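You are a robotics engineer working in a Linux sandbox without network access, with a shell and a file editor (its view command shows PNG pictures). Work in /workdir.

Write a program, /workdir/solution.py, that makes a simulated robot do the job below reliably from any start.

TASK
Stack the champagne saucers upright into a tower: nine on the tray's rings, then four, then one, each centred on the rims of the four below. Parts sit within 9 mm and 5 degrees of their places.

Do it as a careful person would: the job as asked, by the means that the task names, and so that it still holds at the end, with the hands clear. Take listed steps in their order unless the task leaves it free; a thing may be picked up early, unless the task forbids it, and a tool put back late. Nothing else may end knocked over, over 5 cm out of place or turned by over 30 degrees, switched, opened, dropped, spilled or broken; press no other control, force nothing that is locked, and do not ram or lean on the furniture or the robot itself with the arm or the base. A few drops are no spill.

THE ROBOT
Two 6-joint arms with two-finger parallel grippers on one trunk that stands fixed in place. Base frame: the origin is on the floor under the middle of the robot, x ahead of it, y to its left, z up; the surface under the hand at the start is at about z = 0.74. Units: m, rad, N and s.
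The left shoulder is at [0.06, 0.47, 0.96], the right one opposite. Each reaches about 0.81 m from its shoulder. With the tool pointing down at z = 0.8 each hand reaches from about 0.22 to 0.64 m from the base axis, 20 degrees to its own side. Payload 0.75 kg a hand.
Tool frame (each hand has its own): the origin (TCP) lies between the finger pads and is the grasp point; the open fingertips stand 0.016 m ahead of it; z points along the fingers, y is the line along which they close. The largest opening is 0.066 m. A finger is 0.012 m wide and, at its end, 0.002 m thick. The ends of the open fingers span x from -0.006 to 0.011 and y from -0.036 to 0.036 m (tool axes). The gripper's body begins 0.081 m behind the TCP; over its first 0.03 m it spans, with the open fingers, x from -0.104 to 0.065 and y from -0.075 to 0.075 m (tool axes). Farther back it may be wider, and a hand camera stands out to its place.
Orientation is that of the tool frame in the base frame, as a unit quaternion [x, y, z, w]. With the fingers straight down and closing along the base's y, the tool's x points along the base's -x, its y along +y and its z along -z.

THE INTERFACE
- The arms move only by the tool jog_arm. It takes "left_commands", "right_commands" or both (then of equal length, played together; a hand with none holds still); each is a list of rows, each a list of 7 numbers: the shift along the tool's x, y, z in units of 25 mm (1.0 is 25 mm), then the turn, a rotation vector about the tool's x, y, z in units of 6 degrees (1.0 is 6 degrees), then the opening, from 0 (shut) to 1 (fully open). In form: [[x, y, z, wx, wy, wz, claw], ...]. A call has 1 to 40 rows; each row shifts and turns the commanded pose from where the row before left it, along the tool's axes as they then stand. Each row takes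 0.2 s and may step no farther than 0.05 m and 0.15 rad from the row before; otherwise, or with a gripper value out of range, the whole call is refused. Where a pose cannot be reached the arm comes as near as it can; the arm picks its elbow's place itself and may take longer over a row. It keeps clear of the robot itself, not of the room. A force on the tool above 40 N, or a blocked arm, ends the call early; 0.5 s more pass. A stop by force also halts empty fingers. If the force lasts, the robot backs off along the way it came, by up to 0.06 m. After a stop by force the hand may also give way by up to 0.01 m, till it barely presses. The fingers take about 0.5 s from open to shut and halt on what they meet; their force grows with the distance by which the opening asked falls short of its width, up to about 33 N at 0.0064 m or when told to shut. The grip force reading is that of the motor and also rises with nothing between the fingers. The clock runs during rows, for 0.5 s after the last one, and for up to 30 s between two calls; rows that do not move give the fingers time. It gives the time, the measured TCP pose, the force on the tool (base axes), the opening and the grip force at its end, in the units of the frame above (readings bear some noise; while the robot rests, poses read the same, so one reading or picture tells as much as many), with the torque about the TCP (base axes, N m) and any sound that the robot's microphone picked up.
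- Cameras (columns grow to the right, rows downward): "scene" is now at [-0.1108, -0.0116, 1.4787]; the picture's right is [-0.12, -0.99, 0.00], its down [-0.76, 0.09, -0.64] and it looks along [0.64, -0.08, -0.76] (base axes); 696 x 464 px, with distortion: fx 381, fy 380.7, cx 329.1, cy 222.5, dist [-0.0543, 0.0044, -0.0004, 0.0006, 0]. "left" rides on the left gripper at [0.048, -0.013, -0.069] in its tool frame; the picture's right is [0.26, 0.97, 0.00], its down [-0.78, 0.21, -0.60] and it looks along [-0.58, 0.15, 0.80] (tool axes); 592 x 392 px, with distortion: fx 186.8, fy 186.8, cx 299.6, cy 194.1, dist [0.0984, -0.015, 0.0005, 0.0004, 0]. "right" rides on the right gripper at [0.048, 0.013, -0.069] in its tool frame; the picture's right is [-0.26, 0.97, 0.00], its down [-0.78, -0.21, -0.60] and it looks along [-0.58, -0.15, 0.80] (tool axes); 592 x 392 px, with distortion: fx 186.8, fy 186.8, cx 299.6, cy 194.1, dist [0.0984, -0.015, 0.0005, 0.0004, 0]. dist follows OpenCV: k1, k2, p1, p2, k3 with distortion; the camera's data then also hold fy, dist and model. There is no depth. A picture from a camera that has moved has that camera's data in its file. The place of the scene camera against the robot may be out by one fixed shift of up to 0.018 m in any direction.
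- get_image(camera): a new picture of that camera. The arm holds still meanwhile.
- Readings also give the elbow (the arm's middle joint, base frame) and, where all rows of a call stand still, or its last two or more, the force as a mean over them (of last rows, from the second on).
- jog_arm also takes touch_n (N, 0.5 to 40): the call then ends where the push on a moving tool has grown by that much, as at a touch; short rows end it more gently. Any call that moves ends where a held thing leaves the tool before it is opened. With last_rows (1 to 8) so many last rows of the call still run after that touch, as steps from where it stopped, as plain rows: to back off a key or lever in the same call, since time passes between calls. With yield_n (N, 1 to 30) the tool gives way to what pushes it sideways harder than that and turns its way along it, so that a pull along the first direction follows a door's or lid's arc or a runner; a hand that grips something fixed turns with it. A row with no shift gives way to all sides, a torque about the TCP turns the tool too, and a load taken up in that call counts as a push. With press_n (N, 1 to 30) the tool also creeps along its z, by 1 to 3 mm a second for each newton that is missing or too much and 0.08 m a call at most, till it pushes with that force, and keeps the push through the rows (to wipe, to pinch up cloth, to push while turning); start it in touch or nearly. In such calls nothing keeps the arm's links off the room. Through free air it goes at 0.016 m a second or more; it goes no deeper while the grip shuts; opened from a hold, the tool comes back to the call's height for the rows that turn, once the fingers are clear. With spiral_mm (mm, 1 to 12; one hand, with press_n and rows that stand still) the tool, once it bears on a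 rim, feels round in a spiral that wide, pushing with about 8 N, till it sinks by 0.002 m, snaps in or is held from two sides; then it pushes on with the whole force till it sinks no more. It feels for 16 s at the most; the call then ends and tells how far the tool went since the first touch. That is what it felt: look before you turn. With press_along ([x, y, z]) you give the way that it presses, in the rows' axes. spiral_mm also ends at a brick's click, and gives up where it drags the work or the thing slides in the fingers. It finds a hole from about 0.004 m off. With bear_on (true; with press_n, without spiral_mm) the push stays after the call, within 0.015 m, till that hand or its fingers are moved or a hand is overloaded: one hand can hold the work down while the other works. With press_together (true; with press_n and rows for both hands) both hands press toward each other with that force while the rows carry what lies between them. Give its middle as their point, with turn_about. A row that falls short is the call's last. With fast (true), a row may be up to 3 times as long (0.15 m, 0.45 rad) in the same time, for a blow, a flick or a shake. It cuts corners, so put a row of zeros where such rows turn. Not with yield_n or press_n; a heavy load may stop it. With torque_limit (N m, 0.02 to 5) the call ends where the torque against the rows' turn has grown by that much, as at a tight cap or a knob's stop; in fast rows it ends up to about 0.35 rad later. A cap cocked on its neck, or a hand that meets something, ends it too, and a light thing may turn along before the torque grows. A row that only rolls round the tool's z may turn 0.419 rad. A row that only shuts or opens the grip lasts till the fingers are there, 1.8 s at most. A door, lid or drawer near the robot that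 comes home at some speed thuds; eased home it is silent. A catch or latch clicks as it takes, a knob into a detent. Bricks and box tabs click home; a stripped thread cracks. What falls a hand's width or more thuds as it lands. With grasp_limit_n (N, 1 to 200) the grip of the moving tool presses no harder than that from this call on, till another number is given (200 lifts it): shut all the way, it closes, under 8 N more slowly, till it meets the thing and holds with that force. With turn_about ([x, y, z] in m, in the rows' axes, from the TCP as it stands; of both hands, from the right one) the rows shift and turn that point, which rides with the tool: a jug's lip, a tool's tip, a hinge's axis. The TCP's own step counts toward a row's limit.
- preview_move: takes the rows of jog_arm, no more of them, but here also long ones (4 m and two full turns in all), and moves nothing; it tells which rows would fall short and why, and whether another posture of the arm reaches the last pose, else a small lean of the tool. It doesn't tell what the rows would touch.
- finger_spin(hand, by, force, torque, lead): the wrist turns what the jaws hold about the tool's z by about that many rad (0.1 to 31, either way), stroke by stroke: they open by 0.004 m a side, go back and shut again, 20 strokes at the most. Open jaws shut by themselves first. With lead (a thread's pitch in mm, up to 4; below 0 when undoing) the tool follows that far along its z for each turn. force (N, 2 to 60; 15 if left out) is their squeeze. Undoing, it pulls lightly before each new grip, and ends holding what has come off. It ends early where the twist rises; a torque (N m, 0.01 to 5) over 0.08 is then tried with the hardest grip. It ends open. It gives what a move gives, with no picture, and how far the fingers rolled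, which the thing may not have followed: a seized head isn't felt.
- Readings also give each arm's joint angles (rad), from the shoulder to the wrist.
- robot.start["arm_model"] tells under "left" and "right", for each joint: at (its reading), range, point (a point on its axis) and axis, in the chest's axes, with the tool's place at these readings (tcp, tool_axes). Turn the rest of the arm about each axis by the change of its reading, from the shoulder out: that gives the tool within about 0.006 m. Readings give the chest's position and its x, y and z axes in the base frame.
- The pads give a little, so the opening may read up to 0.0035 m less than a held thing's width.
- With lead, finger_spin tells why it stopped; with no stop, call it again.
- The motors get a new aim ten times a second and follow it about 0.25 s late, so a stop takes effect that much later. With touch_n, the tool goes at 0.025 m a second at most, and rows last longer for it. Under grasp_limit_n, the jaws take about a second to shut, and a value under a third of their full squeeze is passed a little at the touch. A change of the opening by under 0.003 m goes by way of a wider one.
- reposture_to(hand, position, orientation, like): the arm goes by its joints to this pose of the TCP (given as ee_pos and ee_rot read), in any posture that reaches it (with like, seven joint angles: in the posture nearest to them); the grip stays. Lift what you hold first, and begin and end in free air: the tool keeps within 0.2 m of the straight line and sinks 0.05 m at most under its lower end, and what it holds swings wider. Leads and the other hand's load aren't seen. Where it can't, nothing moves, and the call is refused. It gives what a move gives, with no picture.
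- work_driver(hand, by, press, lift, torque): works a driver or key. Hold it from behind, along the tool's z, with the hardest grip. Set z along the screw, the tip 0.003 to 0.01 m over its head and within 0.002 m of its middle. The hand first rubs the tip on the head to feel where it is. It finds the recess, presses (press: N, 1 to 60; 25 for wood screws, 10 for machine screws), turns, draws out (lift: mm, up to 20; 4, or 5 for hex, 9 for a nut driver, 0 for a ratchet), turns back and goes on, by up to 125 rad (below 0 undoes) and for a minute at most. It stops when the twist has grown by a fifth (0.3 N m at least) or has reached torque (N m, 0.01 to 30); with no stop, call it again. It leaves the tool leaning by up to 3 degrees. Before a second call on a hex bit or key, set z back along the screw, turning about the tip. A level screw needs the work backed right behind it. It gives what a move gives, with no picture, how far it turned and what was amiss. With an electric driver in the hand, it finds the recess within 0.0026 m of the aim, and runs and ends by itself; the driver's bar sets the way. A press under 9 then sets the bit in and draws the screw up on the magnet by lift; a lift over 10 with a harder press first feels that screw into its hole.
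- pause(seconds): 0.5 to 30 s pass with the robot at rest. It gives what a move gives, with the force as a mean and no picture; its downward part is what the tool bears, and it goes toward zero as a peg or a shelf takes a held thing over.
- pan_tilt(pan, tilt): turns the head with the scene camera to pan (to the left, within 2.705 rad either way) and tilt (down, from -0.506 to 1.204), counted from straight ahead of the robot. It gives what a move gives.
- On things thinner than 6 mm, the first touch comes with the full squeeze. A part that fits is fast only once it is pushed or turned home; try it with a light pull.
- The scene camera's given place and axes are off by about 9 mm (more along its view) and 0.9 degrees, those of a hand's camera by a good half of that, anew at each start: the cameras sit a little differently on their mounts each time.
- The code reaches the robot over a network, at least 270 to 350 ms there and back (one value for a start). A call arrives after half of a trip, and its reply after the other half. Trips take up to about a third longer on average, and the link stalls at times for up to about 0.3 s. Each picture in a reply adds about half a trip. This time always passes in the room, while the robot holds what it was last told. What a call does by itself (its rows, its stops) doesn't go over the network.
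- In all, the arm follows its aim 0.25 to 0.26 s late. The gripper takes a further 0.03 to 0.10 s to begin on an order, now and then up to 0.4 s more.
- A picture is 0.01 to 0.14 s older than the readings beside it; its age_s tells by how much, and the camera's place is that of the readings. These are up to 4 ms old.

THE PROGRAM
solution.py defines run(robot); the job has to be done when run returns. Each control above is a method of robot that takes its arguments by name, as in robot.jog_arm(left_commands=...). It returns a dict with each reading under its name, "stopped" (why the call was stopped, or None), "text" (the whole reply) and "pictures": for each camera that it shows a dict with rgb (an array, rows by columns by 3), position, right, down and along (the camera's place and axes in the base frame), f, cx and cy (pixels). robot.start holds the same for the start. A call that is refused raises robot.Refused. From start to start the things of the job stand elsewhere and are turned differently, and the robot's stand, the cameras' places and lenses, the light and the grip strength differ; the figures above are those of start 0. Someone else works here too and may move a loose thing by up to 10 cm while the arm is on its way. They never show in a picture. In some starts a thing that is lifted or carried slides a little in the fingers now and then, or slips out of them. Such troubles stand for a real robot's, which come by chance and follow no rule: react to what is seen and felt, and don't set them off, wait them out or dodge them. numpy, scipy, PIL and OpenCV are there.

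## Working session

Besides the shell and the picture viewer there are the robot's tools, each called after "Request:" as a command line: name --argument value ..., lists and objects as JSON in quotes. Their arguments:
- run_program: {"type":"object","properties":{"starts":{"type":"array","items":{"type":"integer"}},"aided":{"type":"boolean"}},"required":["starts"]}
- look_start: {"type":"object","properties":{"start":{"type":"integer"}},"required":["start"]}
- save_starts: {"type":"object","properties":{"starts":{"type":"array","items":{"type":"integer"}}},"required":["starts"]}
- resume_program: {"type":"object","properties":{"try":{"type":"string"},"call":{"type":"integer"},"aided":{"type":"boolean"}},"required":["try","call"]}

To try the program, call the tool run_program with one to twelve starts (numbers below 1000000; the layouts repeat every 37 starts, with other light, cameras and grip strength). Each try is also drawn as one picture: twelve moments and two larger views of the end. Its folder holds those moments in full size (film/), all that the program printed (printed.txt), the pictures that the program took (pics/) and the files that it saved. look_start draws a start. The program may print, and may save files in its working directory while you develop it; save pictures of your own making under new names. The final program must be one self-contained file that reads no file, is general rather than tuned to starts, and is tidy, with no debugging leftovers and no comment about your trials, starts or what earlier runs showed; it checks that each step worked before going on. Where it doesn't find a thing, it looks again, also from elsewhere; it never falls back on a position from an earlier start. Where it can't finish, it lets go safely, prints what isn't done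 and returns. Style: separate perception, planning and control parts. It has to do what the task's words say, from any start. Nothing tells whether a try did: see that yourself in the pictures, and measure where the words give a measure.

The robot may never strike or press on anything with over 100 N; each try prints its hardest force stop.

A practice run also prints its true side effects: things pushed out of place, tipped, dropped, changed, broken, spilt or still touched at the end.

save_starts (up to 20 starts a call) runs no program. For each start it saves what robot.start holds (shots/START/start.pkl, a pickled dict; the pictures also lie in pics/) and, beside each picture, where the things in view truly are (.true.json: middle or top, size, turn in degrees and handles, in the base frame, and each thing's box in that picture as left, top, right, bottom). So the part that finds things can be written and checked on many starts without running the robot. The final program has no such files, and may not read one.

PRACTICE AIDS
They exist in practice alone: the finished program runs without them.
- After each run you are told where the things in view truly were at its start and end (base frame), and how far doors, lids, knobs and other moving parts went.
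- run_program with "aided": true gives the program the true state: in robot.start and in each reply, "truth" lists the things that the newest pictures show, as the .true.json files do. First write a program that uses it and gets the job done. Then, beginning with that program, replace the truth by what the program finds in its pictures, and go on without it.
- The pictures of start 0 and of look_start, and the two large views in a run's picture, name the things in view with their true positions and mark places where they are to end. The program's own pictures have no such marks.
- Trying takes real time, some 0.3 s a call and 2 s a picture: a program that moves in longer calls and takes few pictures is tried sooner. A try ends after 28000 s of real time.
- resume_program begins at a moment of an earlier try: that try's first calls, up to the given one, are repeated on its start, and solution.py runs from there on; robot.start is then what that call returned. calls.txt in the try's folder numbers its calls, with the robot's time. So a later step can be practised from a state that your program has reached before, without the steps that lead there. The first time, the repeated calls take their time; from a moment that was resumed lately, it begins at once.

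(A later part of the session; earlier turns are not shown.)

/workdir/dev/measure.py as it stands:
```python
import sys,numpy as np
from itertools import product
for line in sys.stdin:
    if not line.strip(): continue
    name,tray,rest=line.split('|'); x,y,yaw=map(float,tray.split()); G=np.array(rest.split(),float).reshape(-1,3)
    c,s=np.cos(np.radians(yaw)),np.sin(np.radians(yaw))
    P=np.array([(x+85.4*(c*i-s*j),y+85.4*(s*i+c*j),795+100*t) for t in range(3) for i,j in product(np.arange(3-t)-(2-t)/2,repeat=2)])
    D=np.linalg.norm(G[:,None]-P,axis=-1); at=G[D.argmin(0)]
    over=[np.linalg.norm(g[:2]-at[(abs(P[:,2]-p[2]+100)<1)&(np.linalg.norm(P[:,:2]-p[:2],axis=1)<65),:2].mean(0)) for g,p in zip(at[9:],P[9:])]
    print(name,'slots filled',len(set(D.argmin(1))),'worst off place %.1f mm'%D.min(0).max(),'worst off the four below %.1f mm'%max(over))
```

View /workdir/runs/019_start120/film.png

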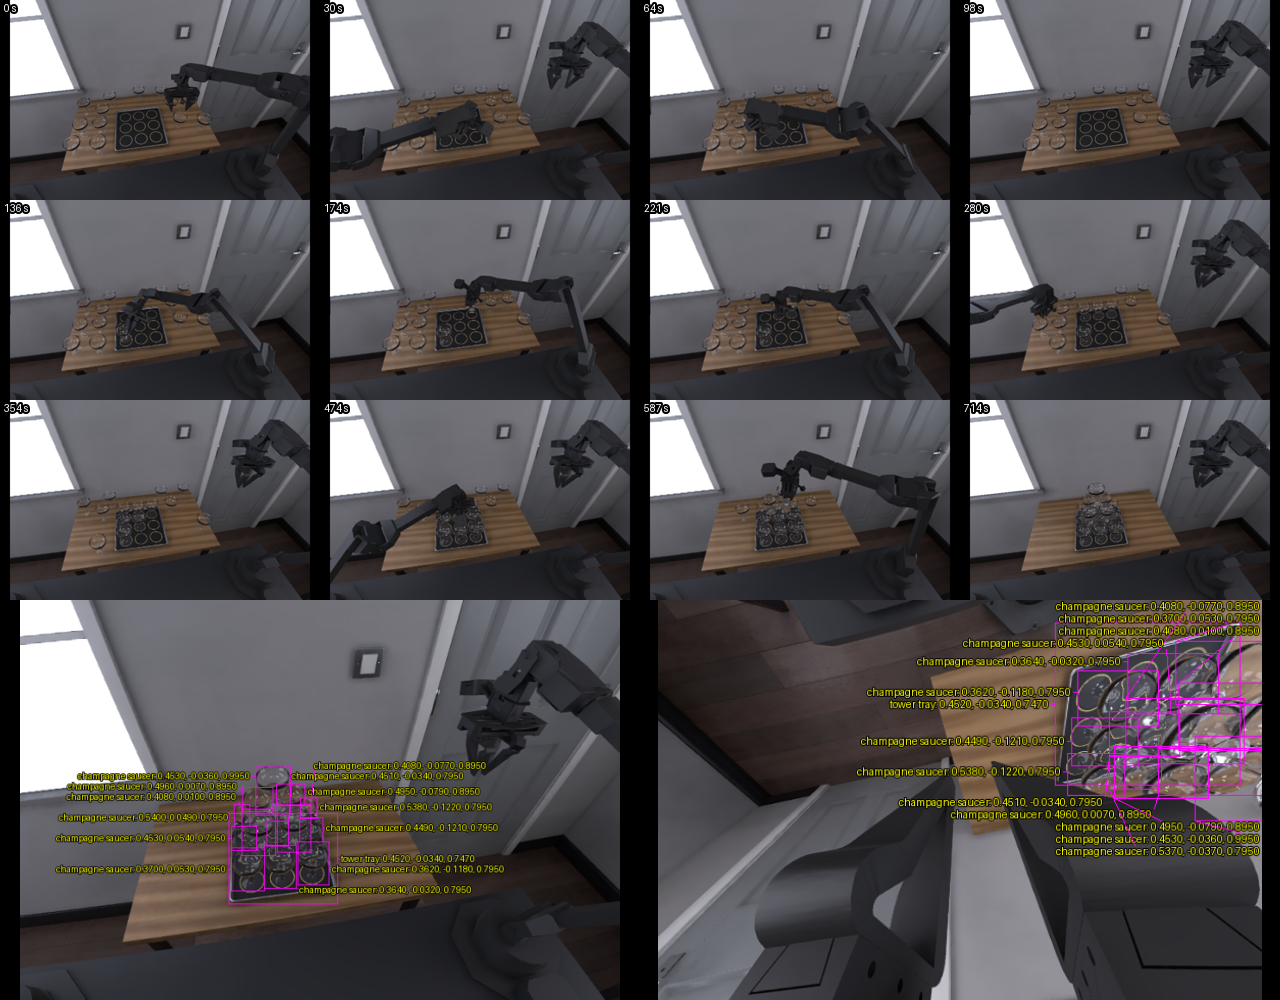

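Request:
run_program --starts '[123,124,125,126,127,128,129,130,131,132,133,134]' --aided false

```text
start 123: the program ran to its end; ended at 713 s after 337 calls; force stops 0; side effects: none; picture: runs/020_start123/film.png
truly, at the start (base frame, m): tower tray middle [0.398, -0.022, 0.747], turned -91.0 degrees; champagne saucer middle [0.261, 0.21, 0.79], turned -90.0 degrees; champagne saucer middle [0.41, 0.199, 0.79], turned 2.0 degrees; champagne saucer middle [0.52, 0.196, 0.79], turned -91.0 degrees; champagne saucer middle [0.635, 0.212, 0.79], turned 151.0 degrees; champagne saucer middle [0.278, 0.343, 0.79], turned 66.0 degrees; champagne saucer middle [0.4, 0.305, 0.79], turned -99.0 degrees; champagne saucer middle [0.508, 0.303, 0.79], turned -172.0 degrees; champagne saucer middle [0.288, -0.238, 0.79], turned -77.0 degrees; champagne saucer middle [0.401, -0.251, 0.79], turned -89.0 degrees; champagne saucer middle [0.514, -0.232, 0.79], turned -90.0 degrees; champagne saucer middle [0.642, 0.016, 0.79], turned 107.0 degrees; champagne saucer middle [0.407, -0.385, 0.79], turned -77.0 degrees; champagne saucer middle [0.629, -0.223, 0.79], turned -122.0 degrees; champagne saucer middle [0.577, -0.384, 0.79], turned 106.0 degrees; light switch rocker middle [0.684, -0.35, 1.193], turned to 7.0 degrees (shut -7.0, open 7.0)
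truly, at the end (base frame, m): tower tray middle [0.398, -0.022, 0.747], turned -91.0 degrees; champagne saucer middle [0.398, -0.022, 0.795], turned 165.0 degrees; champagne saucer middle [0.356, -0.063, 0.895], turned -50.0 degrees; champagne saucer middle [0.355, 0.023, 0.895], turned -134.0 degrees; champagne saucer middle [0.31, -0.107, 0.795], turned 145.0 degrees; champagne saucer middle [0.486, 0.065, 0.795], turned -54.0 degrees; champagne saucer middle [0.311, -0.023, 0.795], turned 127.0 degrees; champagne saucer middle [0.442, 0.021, 0.895], turned 143.0 degrees; champagne saucer middle [0.481, -0.111, 0.795], turned -26.0 degrees; champagne saucer middle [0.397, 0.062, 0.795], turned -31.0 degrees; champagne saucer middle [0.44, -0.067, 0.895], turned -56.0 degrees; champagne saucer middle [0.397, -0.106, 0.795], turned 125.0 degrees; champagne saucer middle [0.314, 0.067, 0.795], turned 63.0 degrees; champagne saucer middle [0.485, -0.022, 0.795], turned -113.0 degrees; champagne saucer middle [0.398, -0.023, 0.995], turned 151.0 degrees; light switch rocker middle [0.684, -0.35, 1.193], turned to 7.0 degrees (shut -7.0, open 7.0)
truly, parts that move: light switch rocker turns from -7 (shut) to 7 (open) degrees: 7 at the start, 7 to 7 on the way, 7 at the end
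The tower stands; the farthest saucer is seen 3 mm off its place.

start 124: the program ran to its end; ended at 723 s after 325 calls; force stops 0; side effects: none; picture: runs/020_start124/film.png
truly, at the start (base frame, m): tower tray middle [0.396, 0.02, 0.747], turned -89.0 degrees; champagne saucer middle [0.279, 0.232, 0.79], turned -90.0 degrees; champagne saucer middle [0.445, 0.234, 0.79], turned -90.0 degrees; champagne saucer middle [0.616, 0.215, 0.79], turned 166.0 degrees; champagne saucer middle [0.628, -0.043, 0.79], turned -91.0 degrees; champagne saucer middle [0.308, 0.333, 0.79], turned 85.0 degrees; champagne saucer middle [0.417, 0.339, 0.79], turned -87.0 degrees; champagne saucer middle [0.596, 0.334, 0.79], turned 116.0 degrees; champagne saucer middle [0.284, -0.189, 0.79], turned -85.0 degrees; champagne saucer middle [0.4, -0.245, 0.79], turned 163.0 degrees; champagne saucer middle [0.518, -0.198, 0.79], turned -90.0 degrees; champagne saucer middle [0.64, -0.214, 0.79], turned 91.0 degrees; champagne saucer middle [0.266, -0.338, 0.79], turned 78.0 degrees; champagne saucer middle [0.405, -0.358, 0.79], turned 91.0 degrees; champagne saucer middle [0.551, -0.33, 0.79], turned 64.0 degrees; light switch rocker middle [0.684, -0.3, 1.193], turned to 7.0 degrees (shut -7.0, open 7.0)
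truly, at the end (base frame, m): tower tray middle [0.396, 0.02, 0.747], turned -89.0 degrees; champagne saucer middle [0.309, -0.066, 0.795], turned 153.0 degrees; champagne saucer middle [0.44, -0.021, 0.895], turned -139.0 degrees; champagne saucer middle [0.396, 0.019, 0.995], turned 148.0 degrees; champagne saucer middle [0.392, 0.103, 0.795], turned -90.0 degrees; champagne saucer middle [0.398, -0.064, 0.795], turned -56.0 degrees; champagne saucer middle [0.48, 0.108, 0.795], turned 154.0 degrees; champagne saucer middle [0.437, 0.065, 0.895], turned 90.0 degrees; champagne saucer middle [0.482, 0.02, 0.795], turned 13.0 degrees; champagne saucer middle [0.308, 0.016, 0.795], turned -130.0 degrees; champagne saucer middle [0.352, 0.061, 0.895], turned -33.0 degrees; champagne saucer middle [0.483, -0.065, 0.795], turned 171.0 degrees; champagne saucer middle [0.395, 0.019, 0.795], turned -148.0 degrees; champagne saucer middle [0.308, 0.103, 0.795], turned -120.0 degrees; champagne saucer middle [0.354, -0.025, 0.895], turned 145.0 degrees; light switch rocker middle [0.684, -0.3, 1.193], turned to 7.0 degrees (shut -7.0, open 7.0)
truly, parts that move: light switch rocker turns from -7 (shut) to 7 (open) degrees: 7 at the start, 7 to 7 on the way, 7 at the end
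The tower stands; the farthest saucer is seen 3 mm off its place.

start 125: the program ran to its end; ended at 739 s after 328 calls; force stops 0; side effects: none; picture: runs/020_start125/film.png
truly, at the start (base frame, m): tower tray middle [0.42, 0.01, 0.747], turned -90.0 degrees; champagne saucer middle [0.271, 0.261, 0.79], turned -83.0 degrees; champagne saucer middle [0.396, 0.218, 0.79], turned -80.0 degrees; champagne saucer middle [0.522, 0.245, 0.79], turned -92.0 degrees; champagne saucer middle [0.634, 0.198, 0.79], turned -152.0 degrees; champagne saucer middle [0.306, 0.378, 0.79], turned -36.0 degrees; champagne saucer middle [0.464, 0.364, 0.79], turned -97.0 degrees; champagne saucer middle [0.602, 0.367, 0.79], turned 141.0 degrees; champagne saucer middle [0.29, -0.205, 0.79], turned 80.0 degrees; champagne saucer middle [0.395, -0.217, 0.79], turned -89.0 degrees; champagne saucer middle [0.494, -0.257, 0.79], turned -90.0 degrees; champagne saucer middle [0.64, -0.036, 0.79], turned -12.0 degrees; champagne saucer middle [0.292, -0.323, 0.79], turned 0.0 degrees; champagne saucer middle [0.393, -0.323, 0.79], turned 2.0 degrees; champagne saucer middle [0.602, -0.317, 0.79], turned 21.0 degrees; light switch rocker middle [0.684, -0.3, 1.193], turned to 7.0 degrees (shut -7.0, open 7.0)
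truly, at the end (base frame, m): tower tray middle [0.42, 0.01, 0.747], turned -90.0 degrees; champagne saucer middle [0.507, 0.011, 0.795], turned 174.0 degrees; champagne saucer middle [0.332, -0.077, 0.795], turned -140.0 degrees; champagne saucer middle [0.374, -0.034, 0.895], turned -136.0 degrees; champagne saucer middle [0.418, -0.075, 0.795], turned -171.0 degrees; champagne saucer middle [0.505, 0.096, 0.795], turned -129.0 degrees; champagne saucer middle [0.463, 0.051, 0.895], turned -157.0 degrees; champagne saucer middle [0.419, 0.011, 0.995], turned 121.0 degrees; champagne saucer middle [0.507, -0.075, 0.795], turned 174.0 degrees; champagne saucer middle [0.421, 0.011, 0.795], turned -36.0 degrees; champagne saucer middle [0.379, 0.054, 0.895], turned -29.0 degrees; champagne saucer middle [0.419, 0.096, 0.795], turned -17.0 degrees; champagne saucer middle [0.332, 0.097, 0.795], turned 126.0 degrees; champagne saucer middle [0.333, 0.009, 0.795], turned 119.0 degrees; champagne saucer middle [0.462, -0.033, 0.895], turned 29.0 degrees; light switch rocker middle [0.684, -0.3, 1.193], turned to 7.0 degrees (shut -7.0, open 7.0)
truly, parts that move: light switch rocker turns from -7 (shut) to 7 (open) degrees: 7 at the start, 7 to 7 on the way, 7 at the end
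The tower stands; the farthest saucer is seen 4 mm off its place.

start 126: the program ran to its end; ended at 745 s after 340 calls; force stops 0; side effects: none; picture: runs/020_start126/film.png
truly, at the start (base frame, m): tower tray middle [0.41, 0.049, 0.747], turned -88.0 degrees; champagne saucer middle [0.292, 0.278, 0.79], turned -91.0 degrees; champagne saucer middle [0.415, 0.278, 0.79], turned -72.0 degrees; champagne saucer middle [0.625, 0.143, 0.79], turned 86.0 degrees; champagne saucer middle [0.61, 0.271, 0.79], turned -35.0 degrees; champagne saucer middle [0.274, 0.409, 0.79], turned 15.0 degrees; champagne saucer middle [0.432, 0.402, 0.79], turned 164.0 degrees; champagne saucer middle [0.61, 0.403, 0.79], turned 20.0 degrees; champagne saucer middle [0.288, -0.163, 0.79], turned -90.0 degrees; champagne saucer middle [0.4, -0.169, 0.79], turned -94.0 degrees; champagne saucer middle [0.505, -0.182, 0.79], turned -87.0 degrees; champagne saucer middle [0.633, -0.071, 0.79], turned -113.0 degrees; champagne saucer middle [0.294, -0.285, 0.79], turned -41.0 degrees; champagne saucer middle [0.485, -0.315, 0.79], turned 147.0 degrees; champagne saucer middle [0.633, -0.229, 0.79], turned -94.0 degrees
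truly, at the end (base frame, m): tower tray middle [0.41, 0.049, 0.747], turned -88.0 degrees; champagne saucer middle [0.406, 0.135, 0.795], turned 177.0 degrees; champagne saucer middle [0.326, -0.04, 0.795], turned -154.0 degrees; champagne saucer middle [0.409, 0.05, 0.795], turned 104.0 degrees; champagne saucer middle [0.366, 0.091, 0.895], turned -56.0 degrees; champagne saucer middle [0.493, 0.14, 0.795], turned -127.0 degrees; champagne saucer middle [0.413, -0.036, 0.795], turned 23.0 degrees; champagne saucer middle [0.451, 0.094, 0.895], turned 14.0 degrees; champagne saucer middle [0.41, 0.05, 0.995], turned -64.0 degrees; champagne saucer middle [0.367, 0.003, 0.895], turned -47.0 degrees; champagne saucer middle [0.455, 0.008, 0.895], turned -45.0 degrees; champagne saucer middle [0.495, 0.052, 0.795], turned -97.0 degrees; champagne saucer middle [0.321, 0.044, 0.795], turned 90.0 degrees; champagne saucer middle [0.319, 0.131, 0.795], turned -126.0 degrees; champagne saucer middle [0.498, -0.034, 0.795], turned -90.0 degrees
truly, parts that move: light switch rocker turns from -7 (shut) to 7 (open) degrees: 7 at the start, 7 to 7 on the way, 7 at the end
While carrying: the saucer has slid while it was set down
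The tower stands; the farthest saucer is seen 2 mm off its place.

start 127: the program ran to its end; ended at 741 s after 340 calls; force stops 0; side effects: none; picture: runs/020_start127/film.png
truly, at the start (base frame, m): tower tray middle [0.396, -0.098, 0.747], turned 1.0 degrees; champagne saucer middle [0.287, 0.17, 0.79], turned 73.0 degrees; champagne saucer middle [0.456, 0.126, 0.79], turned -85.0 degrees; champagne saucer middle [0.593, 0.127, 0.79], turned 140.0 degrees; champagne saucer middle [0.607, -0.021, 0.79], turned 2.0 degrees; champagne saucer middle [0.273, 0.297, 0.79], turned 13.0 degrees; champagne saucer middle [0.432, 0.246, 0.79], turned 124.0 degrees; champagne saucer middle [0.6, 0.254, 0.79], turned 25.0 degrees; champagne saucer middle [0.27, -0.321, 0.79], turned -92.0 degrees; champagne saucer middle [0.41, -0.308, 0.79], turned -88.0 degrees; champagne saucer middle [0.524, -0.314, 0.79], turned -96.0 degrees; champagne saucer middle [0.635, -0.166, 0.79], turned -92.0 degrees; champagne saucer middle [0.323, -0.443, 0.79], turned -85.0 degrees; champagne saucer middle [0.461, -0.429, 0.79], turned -88.0 degrees; champagne saucer middle [0.61, -0.434, 0.79], turned -37.0 degrees
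truly, at the end (base frame, m): tower tray middle [0.396, -0.098, 0.747], turned 1.0 degrees; champagne saucer middle [0.395, -0.099, 0.995], turned 39.0 degrees; champagne saucer middle [0.309, -0.012, 0.795], turned -119.0 degrees; champagne saucer middle [0.352, -0.054, 0.895], turned 111.0 degrees; champagne saucer middle [0.481, -0.012, 0.795], turned -34.0 degrees; champagne saucer middle [0.397, -0.099, 0.795], turned -137.0 degrees; champagne saucer middle [0.309, -0.099, 0.795], turned 61.0 degrees; champagne saucer middle [0.394, -0.012, 0.795], turned -2.0 degrees; champagne saucer middle [0.483, -0.184, 0.795], turned -11.0 degrees; champagne saucer middle [0.397, -0.186, 0.795], turned -61.0 degrees; champagne saucer middle [0.44, -0.055, 0.895], turned -44.0 degrees; champagne saucer middle [0.482, -0.097, 0.795], turned -95.0 degrees; champagne saucer middle [0.31, -0.185, 0.795], turned 0.0 degrees; champagne saucer middle [0.353, -0.142, 0.895], turned -14.0 degrees; champagne saucer middle [0.438, -0.142, 0.895], turned -31.0 degrees
truly, parts that move: light switch rocker turns from -7 (shut) to 7 (open) degrees: 7 at the start, 7 to 7 on the way, 7 at the end
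Looking again: the saucer is no longer where it was
The tower stands; the farthest saucer is seen 4 mm off its place.

start 128: the program ran to its end; ended at 710 s after 330 calls; force stops 0; side effects: none; picture: runs/020_start128/film.png
truly, at the start (base frame, m): tower tray middle [0.419, -0.104, 0.747], turned -90.0 degrees; champagne saucer middle [0.269, 0.152, 0.79], turned -92.0 degrees; champagne saucer middle [0.387, 0.126, 0.79], turned 33.0 degrees; champagne saucer middle [0.65, -0.086, 0.79], turned -93.0 degrees; champagne saucer middle [0.573, 0.138, 0.79], turned 169.0 degrees; champagne saucer middle [0.306, 0.294, 0.79], turned 123.0 degrees; champagne saucer middle [0.448, 0.259, 0.79], turned 12.0 degrees; champagne saucer middle [0.608, 0.265, 0.79], turned -142.0 degrees; champagne saucer middle [0.273, -0.316, 0.79], turned -85.0 degrees; champagne saucer middle [0.393, -0.312, 0.79], turned -93.0 degrees; champagne saucer middle [0.54, -0.336, 0.79], turned -92.0 degrees; champagne saucer middle [0.643, -0.347, 0.79], turned 83.0 degrees; champagne saucer middle [0.302, -0.444, 0.79], turned -40.0 degrees; champagne saucer middle [0.42, -0.436, 0.79], turned -87.0 degrees; champagne saucer middle [0.588, -0.459, 0.79], turned 94.0 degrees; light switch rocker middle [0.684, -0.4, 1.193], turned to 7.0 degrees (shut -7.0, open 7.0)
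truly, at the end (base frame, m): tower tray middle [0.419, -0.104, 0.747], turned -90.0 degrees; champagne saucer middle [0.462, -0.148, 0.895], turned -155.0 degrees; champagne saucer middle [0.418, -0.105, 0.995], turned -17.0 degrees; champagne saucer middle [0.504, -0.017, 0.795], turned -136.0 degrees; champagne saucer middle [0.375, -0.06, 0.895], turned 143.0 degrees; champagne saucer middle [0.331, -0.104, 0.795], turned -25.0 degrees; champagne saucer middle [0.419, -0.016, 0.795], turned -47.0 degrees; champagne saucer middle [0.331, -0.017, 0.795], turned -176.0 degrees; champagne saucer middle [0.419, -0.104, 0.795], turned 7.0 degrees; champagne saucer middle [0.419, -0.189, 0.795], turned -55.0 degrees; champagne saucer middle [0.374, -0.147, 0.895], turned -27.0 degrees; champagne saucer middle [0.505, -0.192, 0.795], turned 161.0 degrees; champagne saucer middle [0.505, -0.103, 0.795], turned 79.0 degrees; champagne saucer middle [0.463, -0.062, 0.895], turned 52.0 degrees; champagne saucer middle [0.331, -0.19, 0.795], turned 100.0 degrees; light switch rocker middle [0.684, -0.4, 1.193], turned to 7.0 degrees (shut -7.0, open 7.0)
truly, parts that move: light switch rocker turns from -7 (shut) to 7 (open) degrees: 7 at the start, 7 to 7 on the way, 7 at the end
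The tower stands; the farthest saucer is seen 2 mm off its place.

start 129: the program ran to its end; ended at 743 s after 330 calls; force stops 0; side effects: none; picture: runs/020_start129/film.png
truly, at the start (base frame, m): tower tray middle [0.398, -0.035, 0.747], turned -87.0 degrees; champagne saucer middle [0.269, 0.185, 0.79], turned -95.0 degrees; champagne saucer middle [0.394, 0.191, 0.79], turned -91.0 degrees; champagne saucer middle [0.516, 0.188, 0.79], turned -100.0 degrees; champagne saucer middle [0.635, 0.134, 0.79], turned -147.0 degrees; champagne saucer middle [0.313, 0.307, 0.79], turned -73.0 degrees; champagne saucer middle [0.467, 0.308, 0.79], turned -88.0 degrees; champagne saucer middle [0.582, 0.309, 0.79], turned -3.0 degrees; champagne saucer middle [0.281, -0.296, 0.79], turned -90.0 degrees; champagne saucer middle [0.391, -0.259, 0.79], turned -88.0 degrees; champagne saucer middle [0.517, -0.256, 0.79], turned -88.0 degrees; champagne saucer middle [0.631, -0.156, 0.79], turned 34.0 degrees; champagne saucer middle [0.27, -0.417, 0.79], turned -179.0 degrees; champagne saucer middle [0.387, -0.388, 0.79], turned -94.0 degrees; champagne saucer middle [0.66, -0.328, 0.79], turned 70.0 degrees; light switch rocker middle [0.684, -0.35, 1.193], turned to 7.0 degrees (shut -7.0, open 7.0)
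truly, at the end (base frame, m): tower tray middle [0.398, -0.035, 0.747], turned -87.0 degrees; champagne saucer middle [0.311, -0.04, 0.795], turned 161.0 degrees; champagne saucer middle [0.481, 0.055, 0.795], turned -137.0 degrees; champagne saucer middle [0.354, -0.08, 0.895], turned -144.0 degrees; champagne saucer middle [0.439, 0.01, 0.895], turned -153.0 degrees; champagne saucer middle [0.316, -0.126, 0.795], turned 147.0 degrees; champagne saucer middle [0.397, -0.035, 0.795], turned -162.0 degrees; champagne saucer middle [0.353, 0.007, 0.895], turned -57.0 degrees; champagne saucer middle [0.484, -0.034, 0.795], turned 20.0 degrees; champagne saucer middle [0.307, 0.046, 0.795], turned 14.0 degrees; champagne saucer middle [0.443, -0.078, 0.895], turned -38.0 degrees; champagne saucer middle [0.397, -0.038, 0.995], turned 57.0 degrees; champagne saucer middle [0.394, 0.05, 0.795], turned -2.0 degrees; champagne saucer middle [0.488, -0.118, 0.795], turned 23.0 degrees; champagne saucer middle [0.402, -0.122, 0.795], turned 65.0 degrees; light switch rocker middle [0.684, -0.35, 1.193], turned to 7.0 degrees (shut -7.0, open 7.0)
truly, parts that move: light switch rocker turns from -7 (shut) to 7 (open) degrees: 7 at the start, 7 to 7 on the way, 7 at the end
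The tower stands; the farthest saucer is seen 2 mm off its place.

start 130: the program ran to its end; ended at 726 s after 341 calls; force stops 0; side effects: none; picture: runs/020_start130/film.png
truly, at the start (base frame, m): tower tray middle [0.41, -0.041, 0.747], turned -93.0 degrees; champagne saucer middle [0.278, 0.183, 0.79], turned -77.0 degrees; champagne saucer middle [0.395, 0.189, 0.79], turned -108.0 degrees; champagne saucer middle [0.506, 0.192, 0.79], turned -83.0 degrees; champagne saucer middle [0.625, 0.204, 0.79], turned -84.0 degrees; champagne saucer middle [0.275, 0.312, 0.79], turned -93.0 degrees; champagne saucer middle [0.484, 0.322, 0.79], turned -91.0 degrees; champagne saucer middle [0.603, 0.31, 0.79], turned 5.0 degrees; champagne saucer middle [0.275, -0.26, 0.79], turned -103.0 degrees; champagne saucer middle [0.41, -0.255, 0.79], turned -87.0 degrees; champagne saucer middle [0.546, -0.262, 0.79], turned -98.0 degrees; champagne saucer middle [0.629, -0.113, 0.79], turned 74.0 degrees; champagne saucer middle [0.311, -0.37, 0.79], turned 82.0 degrees; champagne saucer middle [0.457, -0.387, 0.79], turned -79.0 degrees; champagne saucer middle [0.597, -0.418, 0.79], turned -154.0 degrees; light switch rocker middle [0.684, -0.35, 1.193], turned to 7.0 degrees (shut -7.0, open 7.0)
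truly, at the end (base frame, m): tower tray middle [0.41, -0.041, 0.747], turned -93.0 degrees; champagne saucer middle [0.5, 0.04, 0.795], turned -107.0 degrees; champagne saucer middle [0.319, -0.121, 0.795], turned -167.0 degrees; champagne saucer middle [0.369, 0.004, 0.895], turned -108.0 degrees; champagne saucer middle [0.322, -0.036, 0.795], turned -90.0 degrees; champagne saucer middle [0.409, -0.04, 0.795], turned 141.0 degrees; champagne saucer middle [0.456, -0.001, 0.895], turned -150.0 degrees; champagne saucer middle [0.364, -0.08, 0.895], turned -40.0 degrees; champagne saucer middle [0.491, -0.131, 0.795], turned -14.0 degrees; champagne saucer middle [0.404, -0.128, 0.795], turned -55.0 degrees; champagne saucer middle [0.451, -0.087, 0.895], turned -54.0 degrees; champagne saucer middle [0.326, 0.047, 0.795], turned 101.0 degrees; champagne saucer middle [0.496, -0.047, 0.795], turned -131.0 degrees; champagne saucer middle [0.413, 0.044, 0.795], turned 65.0 degrees; champagne saucer middle [0.409, -0.043, 0.995], turned -146.0 degrees; light switch rocker middle [0.684, -0.35, 1.193], turned to 7.0 degrees (shut -7.0, open 7.0)
truly, parts that move: light switch rocker turns from -7 (shut) to 7 (open) degrees: 7 at the start, 7 to 7 on the way, 7 at the end
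Looking again: the saucer is no longer where it was
The tower stands; the farthest saucer is seen 2 mm off its place.

start 131: the program ran to its end; ended at 724 s after 338 calls; force stops 0; side effects: none; picture: runs/020_start131/film.png
truly, at the start (base frame, m): tower tray middle [0.418, -0.131, 0.747], turned -87.0 degrees; champagne saucer middle [0.268, 0.096, 0.79], turned -89.0 degrees; champagne saucer middle [0.393, 0.088, 0.79], turned -84.0 degrees; champagne saucer middle [0.537, 0.1, 0.79], turned -91.0 degrees; champagne saucer middle [0.658, 0.057, 0.79], turned 35.0 degrees; champagne saucer middle [0.309, 0.216, 0.79], turned 45.0 degrees; champagne saucer middle [0.434, 0.201, 0.79], turned -91.0 degrees; champagne saucer middle [0.565, 0.207, 0.79], turned 85.0 degrees; champagne saucer middle [0.333, -0.348, 0.79], turned -91.0 degrees; champagne saucer middle [0.451, -0.483, 0.79], turned -76.0 degrees; champagne saucer middle [0.64, -0.102, 0.79], turned 101.0 degrees; champagne saucer middle [0.646, -0.305, 0.79], turned -82.0 degrees; champagne saucer middle [0.315, -0.499, 0.79], turned 56.0 degrees; champagne saucer middle [0.54, -0.341, 0.79], turned 1.0 degrees; champagne saucer middle [0.606, -0.494, 0.79], turned -102.0 degrees
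truly, at the end (base frame, m): tower tray middle [0.418, -0.131, 0.747], turned -87.0 degrees; champagne saucer middle [0.377, -0.178, 0.895], turned -166.0 degrees; champagne saucer middle [0.416, -0.131, 0.995], turned -120.0 degrees; champagne saucer middle [0.373, -0.09, 0.895], turned -130.0 degrees; champagne saucer middle [0.417, -0.13, 0.795], turned 40.0 degrees; champagne saucer middle [0.333, -0.136, 0.795], turned -97.0 degrees; champagne saucer middle [0.327, -0.049, 0.795], turned 155.0 degrees; champagne saucer middle [0.413, -0.045, 0.795], turned 57.0 degrees; champagne saucer middle [0.334, -0.223, 0.795], turned -58.0 degrees; champagne saucer middle [0.462, -0.173, 0.895], turned 11.0 degrees; champagne saucer middle [0.498, -0.04, 0.795], turned 90.0 degrees; champagne saucer middle [0.459, -0.087, 0.895], turned -83.0 degrees; champagne saucer middle [0.509, -0.213, 0.795], turned 167.0 degrees; champagne saucer middle [0.503, -0.128, 0.795], turned 37.0 degrees; champagne saucer middle [0.421, -0.218, 0.795], turned -95.0 degrees
truly, parts that move: light switch rocker turns from -7 (shut) to 7 (open) degrees: 7 at the start, 7 to 7 on the way, 7 at the end
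Looking again: the saucer is no longer where it was
The tower stands; the farthest saucer is seen 3 mm off its place.

start 132: the program ran to its end; ended at 730 s after 340 calls; force stops 0; side effects: none; picture: runs/020_start132/film.png
truly, at the start (base frame, m): tower tray middle [0.426, -0.123, 0.747], turned -90.0 degrees; champagne saucer middle [0.325, 0.117, 0.79], turned -99.0 degrees; champagne saucer middle [0.447, 0.08, 0.79], turned -90.0 degrees; champagne saucer middle [0.56, 0.081, 0.79], turned -95.0 degrees; champagne saucer middle [0.686, 0.091, 0.79], turned 153.0 degrees; champagne saucer middle [0.348, 0.24, 0.79], turned -98.0 degrees; champagne saucer middle [0.473, 0.205, 0.79], turned -25.0 degrees; champagne saucer middle [0.629, 0.225, 0.79], turned -70.0 degrees; champagne saucer middle [0.333, -0.367, 0.79], turned -73.0 degrees; champagne saucer middle [0.558, -0.339, 0.79], turned -69.0 degrees; champagne saucer middle [0.68, -0.117, 0.79], turned -21.0 degrees; champagne saucer middle [0.686, -0.363, 0.79], turned 77.0 degrees; champagne saucer middle [0.318, -0.48, 0.79], turned -90.0 degrees; champagne saucer middle [0.455, -0.488, 0.79], turned -93.0 degrees; champagne saucer middle [0.646, -0.483, 0.79], turned -30.0 degrees
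truly, at the end (base frame, m): tower tray middle [0.426, -0.123, 0.747], turned -90.0 degrees; champagne saucer middle [0.383, -0.166, 0.895], turned -128.0 degrees; champagne saucer middle [0.426, -0.125, 0.995], turned -98.0 degrees; champagne saucer middle [0.426, -0.037, 0.795], turned -125.0 degrees; champagne saucer middle [0.427, -0.125, 0.795], turned 160.0 degrees; champagne saucer middle [0.337, -0.122, 0.795], turned 134.0 degrees; champagne saucer middle [0.339, -0.036, 0.795], turned -89.0 degrees; champagne saucer middle [0.383, -0.079, 0.895], turned -112.0 degrees; champagne saucer middle [0.512, -0.122, 0.795], turned 53.0 degrees; champagne saucer middle [0.468, -0.081, 0.895], turned -22.0 degrees; champagne saucer middle [0.511, -0.036, 0.795], turned -49.0 degrees; champagne saucer middle [0.426, -0.21, 0.795], turned 62.0 degrees; champagne saucer middle [0.512, -0.209, 0.795], turned 37.0 degrees; champagne saucer middle [0.339, -0.211, 0.795], turned -48.0 degrees; champagne saucer middle [0.468, -0.168, 0.895], turned -11.0 degrees
The tower stands; the farthest saucer is seen 3 mm off its place.

start 133: the program ran to its end; ended at 746 s after 340 calls; force stops 0; side effects: none; picture: runs/020_start133/film.png
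truly, at the start (base frame, m): tower tray middle [0.42, -0.04, 0.747], turned -90.0 degrees; champagne saucer middle [0.278, 0.181, 0.79], turned -78.0 degrees; champagne saucer middle [0.404, 0.185, 0.79], turned -99.0 degrees; champagne saucer middle [0.509, 0.17, 0.79], turned -90.0 degrees; champagne saucer middle [0.633, 0.113, 0.79], turned -17.0 degrees; champagne saucer middle [0.302, 0.313, 0.79], turned -100.0 degrees; champagne saucer middle [0.441, 0.307, 0.79], turned -97.0 degrees; champagne saucer middle [0.568, 0.287, 0.79], turned -176.0 degrees; champagne saucer middle [0.297, -0.246, 0.79], turned -84.0 degrees; champagne saucer middle [0.635, -0.106, 0.79], turned -165.0 degrees; champagne saucer middle [0.633, 0.001, 0.79], turned 174.0 degrees; champagne saucer middle [0.55, -0.265, 0.79], turned 54.0 degrees; champagne saucer middle [0.298, -0.388, 0.79], turned 74.0 degrees; champagne saucer middle [0.415, -0.264, 0.79], turned -83.0 degrees; champagne saucer middle [0.636, -0.403, 0.79], turned -171.0 degrees; light switch rocker middle [0.684, -0.35, 1.193], turned to 7.0 degrees (shut -7.0, open 7.0)
truly, at the end (base frame, m): tower tray middle [0.42, -0.04, 0.747], turned -90.0 degrees; champagne saucer middle [0.423, -0.042, 0.995], turned -110.0 degrees; champagne saucer middle [0.331, -0.125, 0.795], turned -178.0 degrees; champagne saucer middle [0.462, 0.005, 0.895], turned -123.0 degrees; champagne saucer middle [0.375, -0.083, 0.895], turned -34.0 degrees; champagne saucer middle [0.419, -0.04, 0.795], turned 127.0 degrees; champagne saucer middle [0.332, -0.04, 0.795], turned -176.0 degrees; champagne saucer middle [0.378, 0.002, 0.895], turned 127.0 degrees; champagne saucer middle [0.507, -0.127, 0.795], turned -19.0 degrees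; champagne saucer middle [0.506, 0.044, 0.795], turned -142.0 degrees; champagne saucer middle [0.418, -0.126, 0.795], turned -174.0 degrees; champagne saucer middle [0.464, -0.085, 0.895], turned 99.0 degrees; champagne saucer middle [0.334, 0.045, 0.795], turned -121.0 degrees; champagne saucer middle [0.42, 0.045, 0.795], turned -5.0 degrees; champagne saucer middle [0.505, -0.043, 0.795], turned -156.0 degrees; light switch rocker middle [0.684, -0.35, 1.193], turned to 7.0 degrees (shut -7.0, open 7.0)
truly, parts that move: light switch rocker turns from -7 (shut) to 7 (open) degrees: 7 at the start, 7 to 7 on the way, 7 at the end
The tower stands; the farthest saucer is seen 4 mm off its place.

start 134: the program ran to its end; ended at 757 s after 339 calls; force stops 0; side effects: none; picture: runs/020_start134/film.png
truly, at the start (base frame, m): tower tray middle [0.386, -0.047, 0.747], turned -93.0 degrees; champagne saucer middle [0.282, 0.172, 0.79], turned -83.0 degrees; champagne saucer middle [0.404, 0.172, 0.79], turned -97.0 degrees; champagne saucer middle [0.554, 0.196, 0.79], turned -97.0 degrees; champagne saucer middle [0.627, 0.002, 0.79], turned 126.0 degrees; champagne saucer middle [0.284, 0.299, 0.79], turned -103.0 degrees; champagne saucer middle [0.402, 0.31, 0.79], turned 3.0 degrees; champagne saucer middle [0.579, 0.321, 0.79], turned 104.0 degrees; champagne saucer middle [0.272, -0.26, 0.79], turned -86.0 degrees; champagne saucer middle [0.386, -0.272, 0.79], turned -94.0 degrees; champagne saucer middle [0.525, -0.279, 0.79], turned -88.0 degrees; champagne saucer middle [0.631, -0.252, 0.79], turned -88.0 degrees; champagne saucer middle [0.27, -0.379, 0.79], turned -77.0 degrees; champagne saucer middle [0.475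, -0.389, 0.79], turned 71.0 degrees; champagne saucer middle [0.608, -0.408, 0.79], turned -81.0 degrees; light switch rocker middle [0.684, -0.35, 1.193], turned to 7.0 degrees (shut -7.0, open 7.0)
truly, at the end (base frame, m): tower tray middle [0.386, -0.047, 0.747], turned -93.0 degrees; champagne saucer middle [0.387, -0.048, 0.995], turned -100.0 degrees; champagne saucer middle [0.384, -0.048, 0.795], turned -139.0 degrees; champagne saucer middle [0.344, -0.001, 0.895], turned -132.0 degrees; champagne saucer middle [0.477, 0.032, 0.795], turned 112.0 degrees; champagne saucer middle [0.294, -0.128, 0.795], turned 133.0 degrees; champagne saucer middle [0.299, -0.043, 0.795], turned -78.0 degrees; champagne saucer middle [0.34, -0.089, 0.895], turned 61.0 degrees; champagne saucer middle [0.39, 0.038, 0.795], turned 31.0 degrees; champagne saucer middle [0.467, -0.14, 0.795], turned -22.0 degrees; champagne saucer middle [0.426, -0.094, 0.895], turned -45.0 degrees; champagne saucer middle [0.471, -0.052, 0.795], turned -81.0 degrees; champagne saucer middle [0.304, 0.043, 0.795], turned 78.0 degrees; champagne saucer middle [0.38, -0.135, 0.795], turned 119.0 degrees; champagne saucer middle [0.431, -0.009, 0.895], turned -67.0 degrees; light switch rocker middle [0.684, -0.35, 1.193], turned to 7.0 degrees (shut -7.0, open 7.0)
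truly, parts that move: light switch rocker turns from -7 (shut) to 7 (open) degrees: 7 at the start, 7 to 7 on the way, 7 at the end
Looking again: the saucer is no longer where it was
The tower stands; the farthest saucer is seen 2 mm off its place.
```

```bash
cd /workdir && python dev/measure.py <<'E'
123|398 -22 -91|398 -22 795 356 -63 895 355 23 895 310 -107 795 486 65 795 311 -23 795 442 21 895 481 -111 795 397 62 795 440 -67 895 397 -106 795 314 67 795 485 -22 795 398 -23 995
124|396 20 -89|309 -66 795 440 -21 895 396 19 995 392 103 795 398 -64 795 480 108 795 437 65 895 482 20 795 308 16 795 352 61 895 483 -65 795 395 19 795 308 103 795 354 -25 895
125|420 10 -90|507 11 795 332 -77 795 374 -34 895 418 -75 795 505 96 795 463 51 895 419 11 995 507 -75 795 421 11 795 379 54 895 419 96 795 332 97 795 333 9 795 462 -33 895
126|410 49 -88|406 135 795 326 -40 795 409 50 795 366 91 895 493 140 795 413 -36 795 451 94 895 410 50 995 367 3 895 455 8 895 495 52 795 321 44 795 319 131 795 498 -34 795
127|396 -98 1|395 -99 995 309 -12 795 352 -54 895 481 -12 795 397 -99 795 309 -99 795 394 -12 795 483 -184 795 397 -186 795 440 -55 895 482 -97 795 310 -185 795 353 -142 895 438 -142 895
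128|419 -104 -90|462 -148 895 418 -105 995 504 -17 795 375 -60 895 331 -104 795 419 -16 795 331 -17 795 419 -104 795 419 -189 795 374 -147 895 505 -192 795 505 -103 795 463 -62 895 331 -190 795
129|398 -35 -87|311 -40 795 481 55 795 354 -80 895 439 10 895 316 -126 795 397 -35 795 353 7 895 484 -34 795 307 46 795 443 -78 895 397 -38 995 394 50 795 488 -118 795 402 -122 795
130|410 -41 -93|500 40 795 319 -121 795 369 4 895 322 -36 795 409 -40 795 456 -1 895 364 -80 895 491 -131 795 404 -128 795 451 -87 895 326 47 795 496 -47 795 413 44 795 409 -43 995
131|418 -131 -87|377 -178 895 416 -131 995 373 -90 895 417 -130 795 333 -136 795 327 -49 795 413 -45 795 334 -223 795 462 -173 895 498 -40 795 459 -87 895 509 -213 795 503 -128 795 421 -218 795
132|426 -123 -90|383 -166 895 426 -125 995 426 -37 795 427 -125 795 337 -122 795 339 -36 795 383 -79 895 512 -122 795 468 -81 895 511 -36 795 426 -210 795 512 -209 795 339 -211 795 468 -168 895
133|420 -40 -90|423 -42 995 331 -125 795 462 5 895 375 -83 895 419 -40 795 332 -40 795 378 2 895 507 -127 795 506 44 795 418 -126 795 464 -85 895 334 45 795 420 45 795 505 -43 795
134|386 -47 -93|387 -48 995 384 -48 795 344 -1 895 477 32 795 294 -128 795 299 -43 795 340 -89 895 390 38 795 467 -140 795 426 -94 895 471 -52 795 304 43 795 380 -135 795 431 -9 895
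E
```

```text
123 slots filled 14 worst off place 3.3 mm worst off the four below 2.5 mm
124 slots filled 14 worst off place 3.6 mm worst off the four below 2.5 mm
125 slots filled 14 worst off place 3.5 mm worst off the four below 2.9 mm
126 slots filled 14 worst off place 4.2 mm worst off the four below 2.5 mm
127 slots filled 14 worst off place 2.7 mm worst off the four below 1.8 mm
128 slots filled 14 worst off place 3.1 mm worst off the four below 2.4 mm
129 slots filled 14 worst off place 3.6 mm worst off the four below 2.8 mm
130 slots filled 14 worst off place 3.6 mm worst off the four below 2.2 mm
131 slots filled 14 worst off place 3.9 mm worst off the four below 2.0 mm
132 slots filled 14 worst off place 3.7 mm worst off the four below 2.0 mm
133 slots filled 14 worst off place 3.6 mm worst off the four below 3.7 mm
134 slots filled 14 worst off place 3.3 mm worst off the four below 1.8 mm
```

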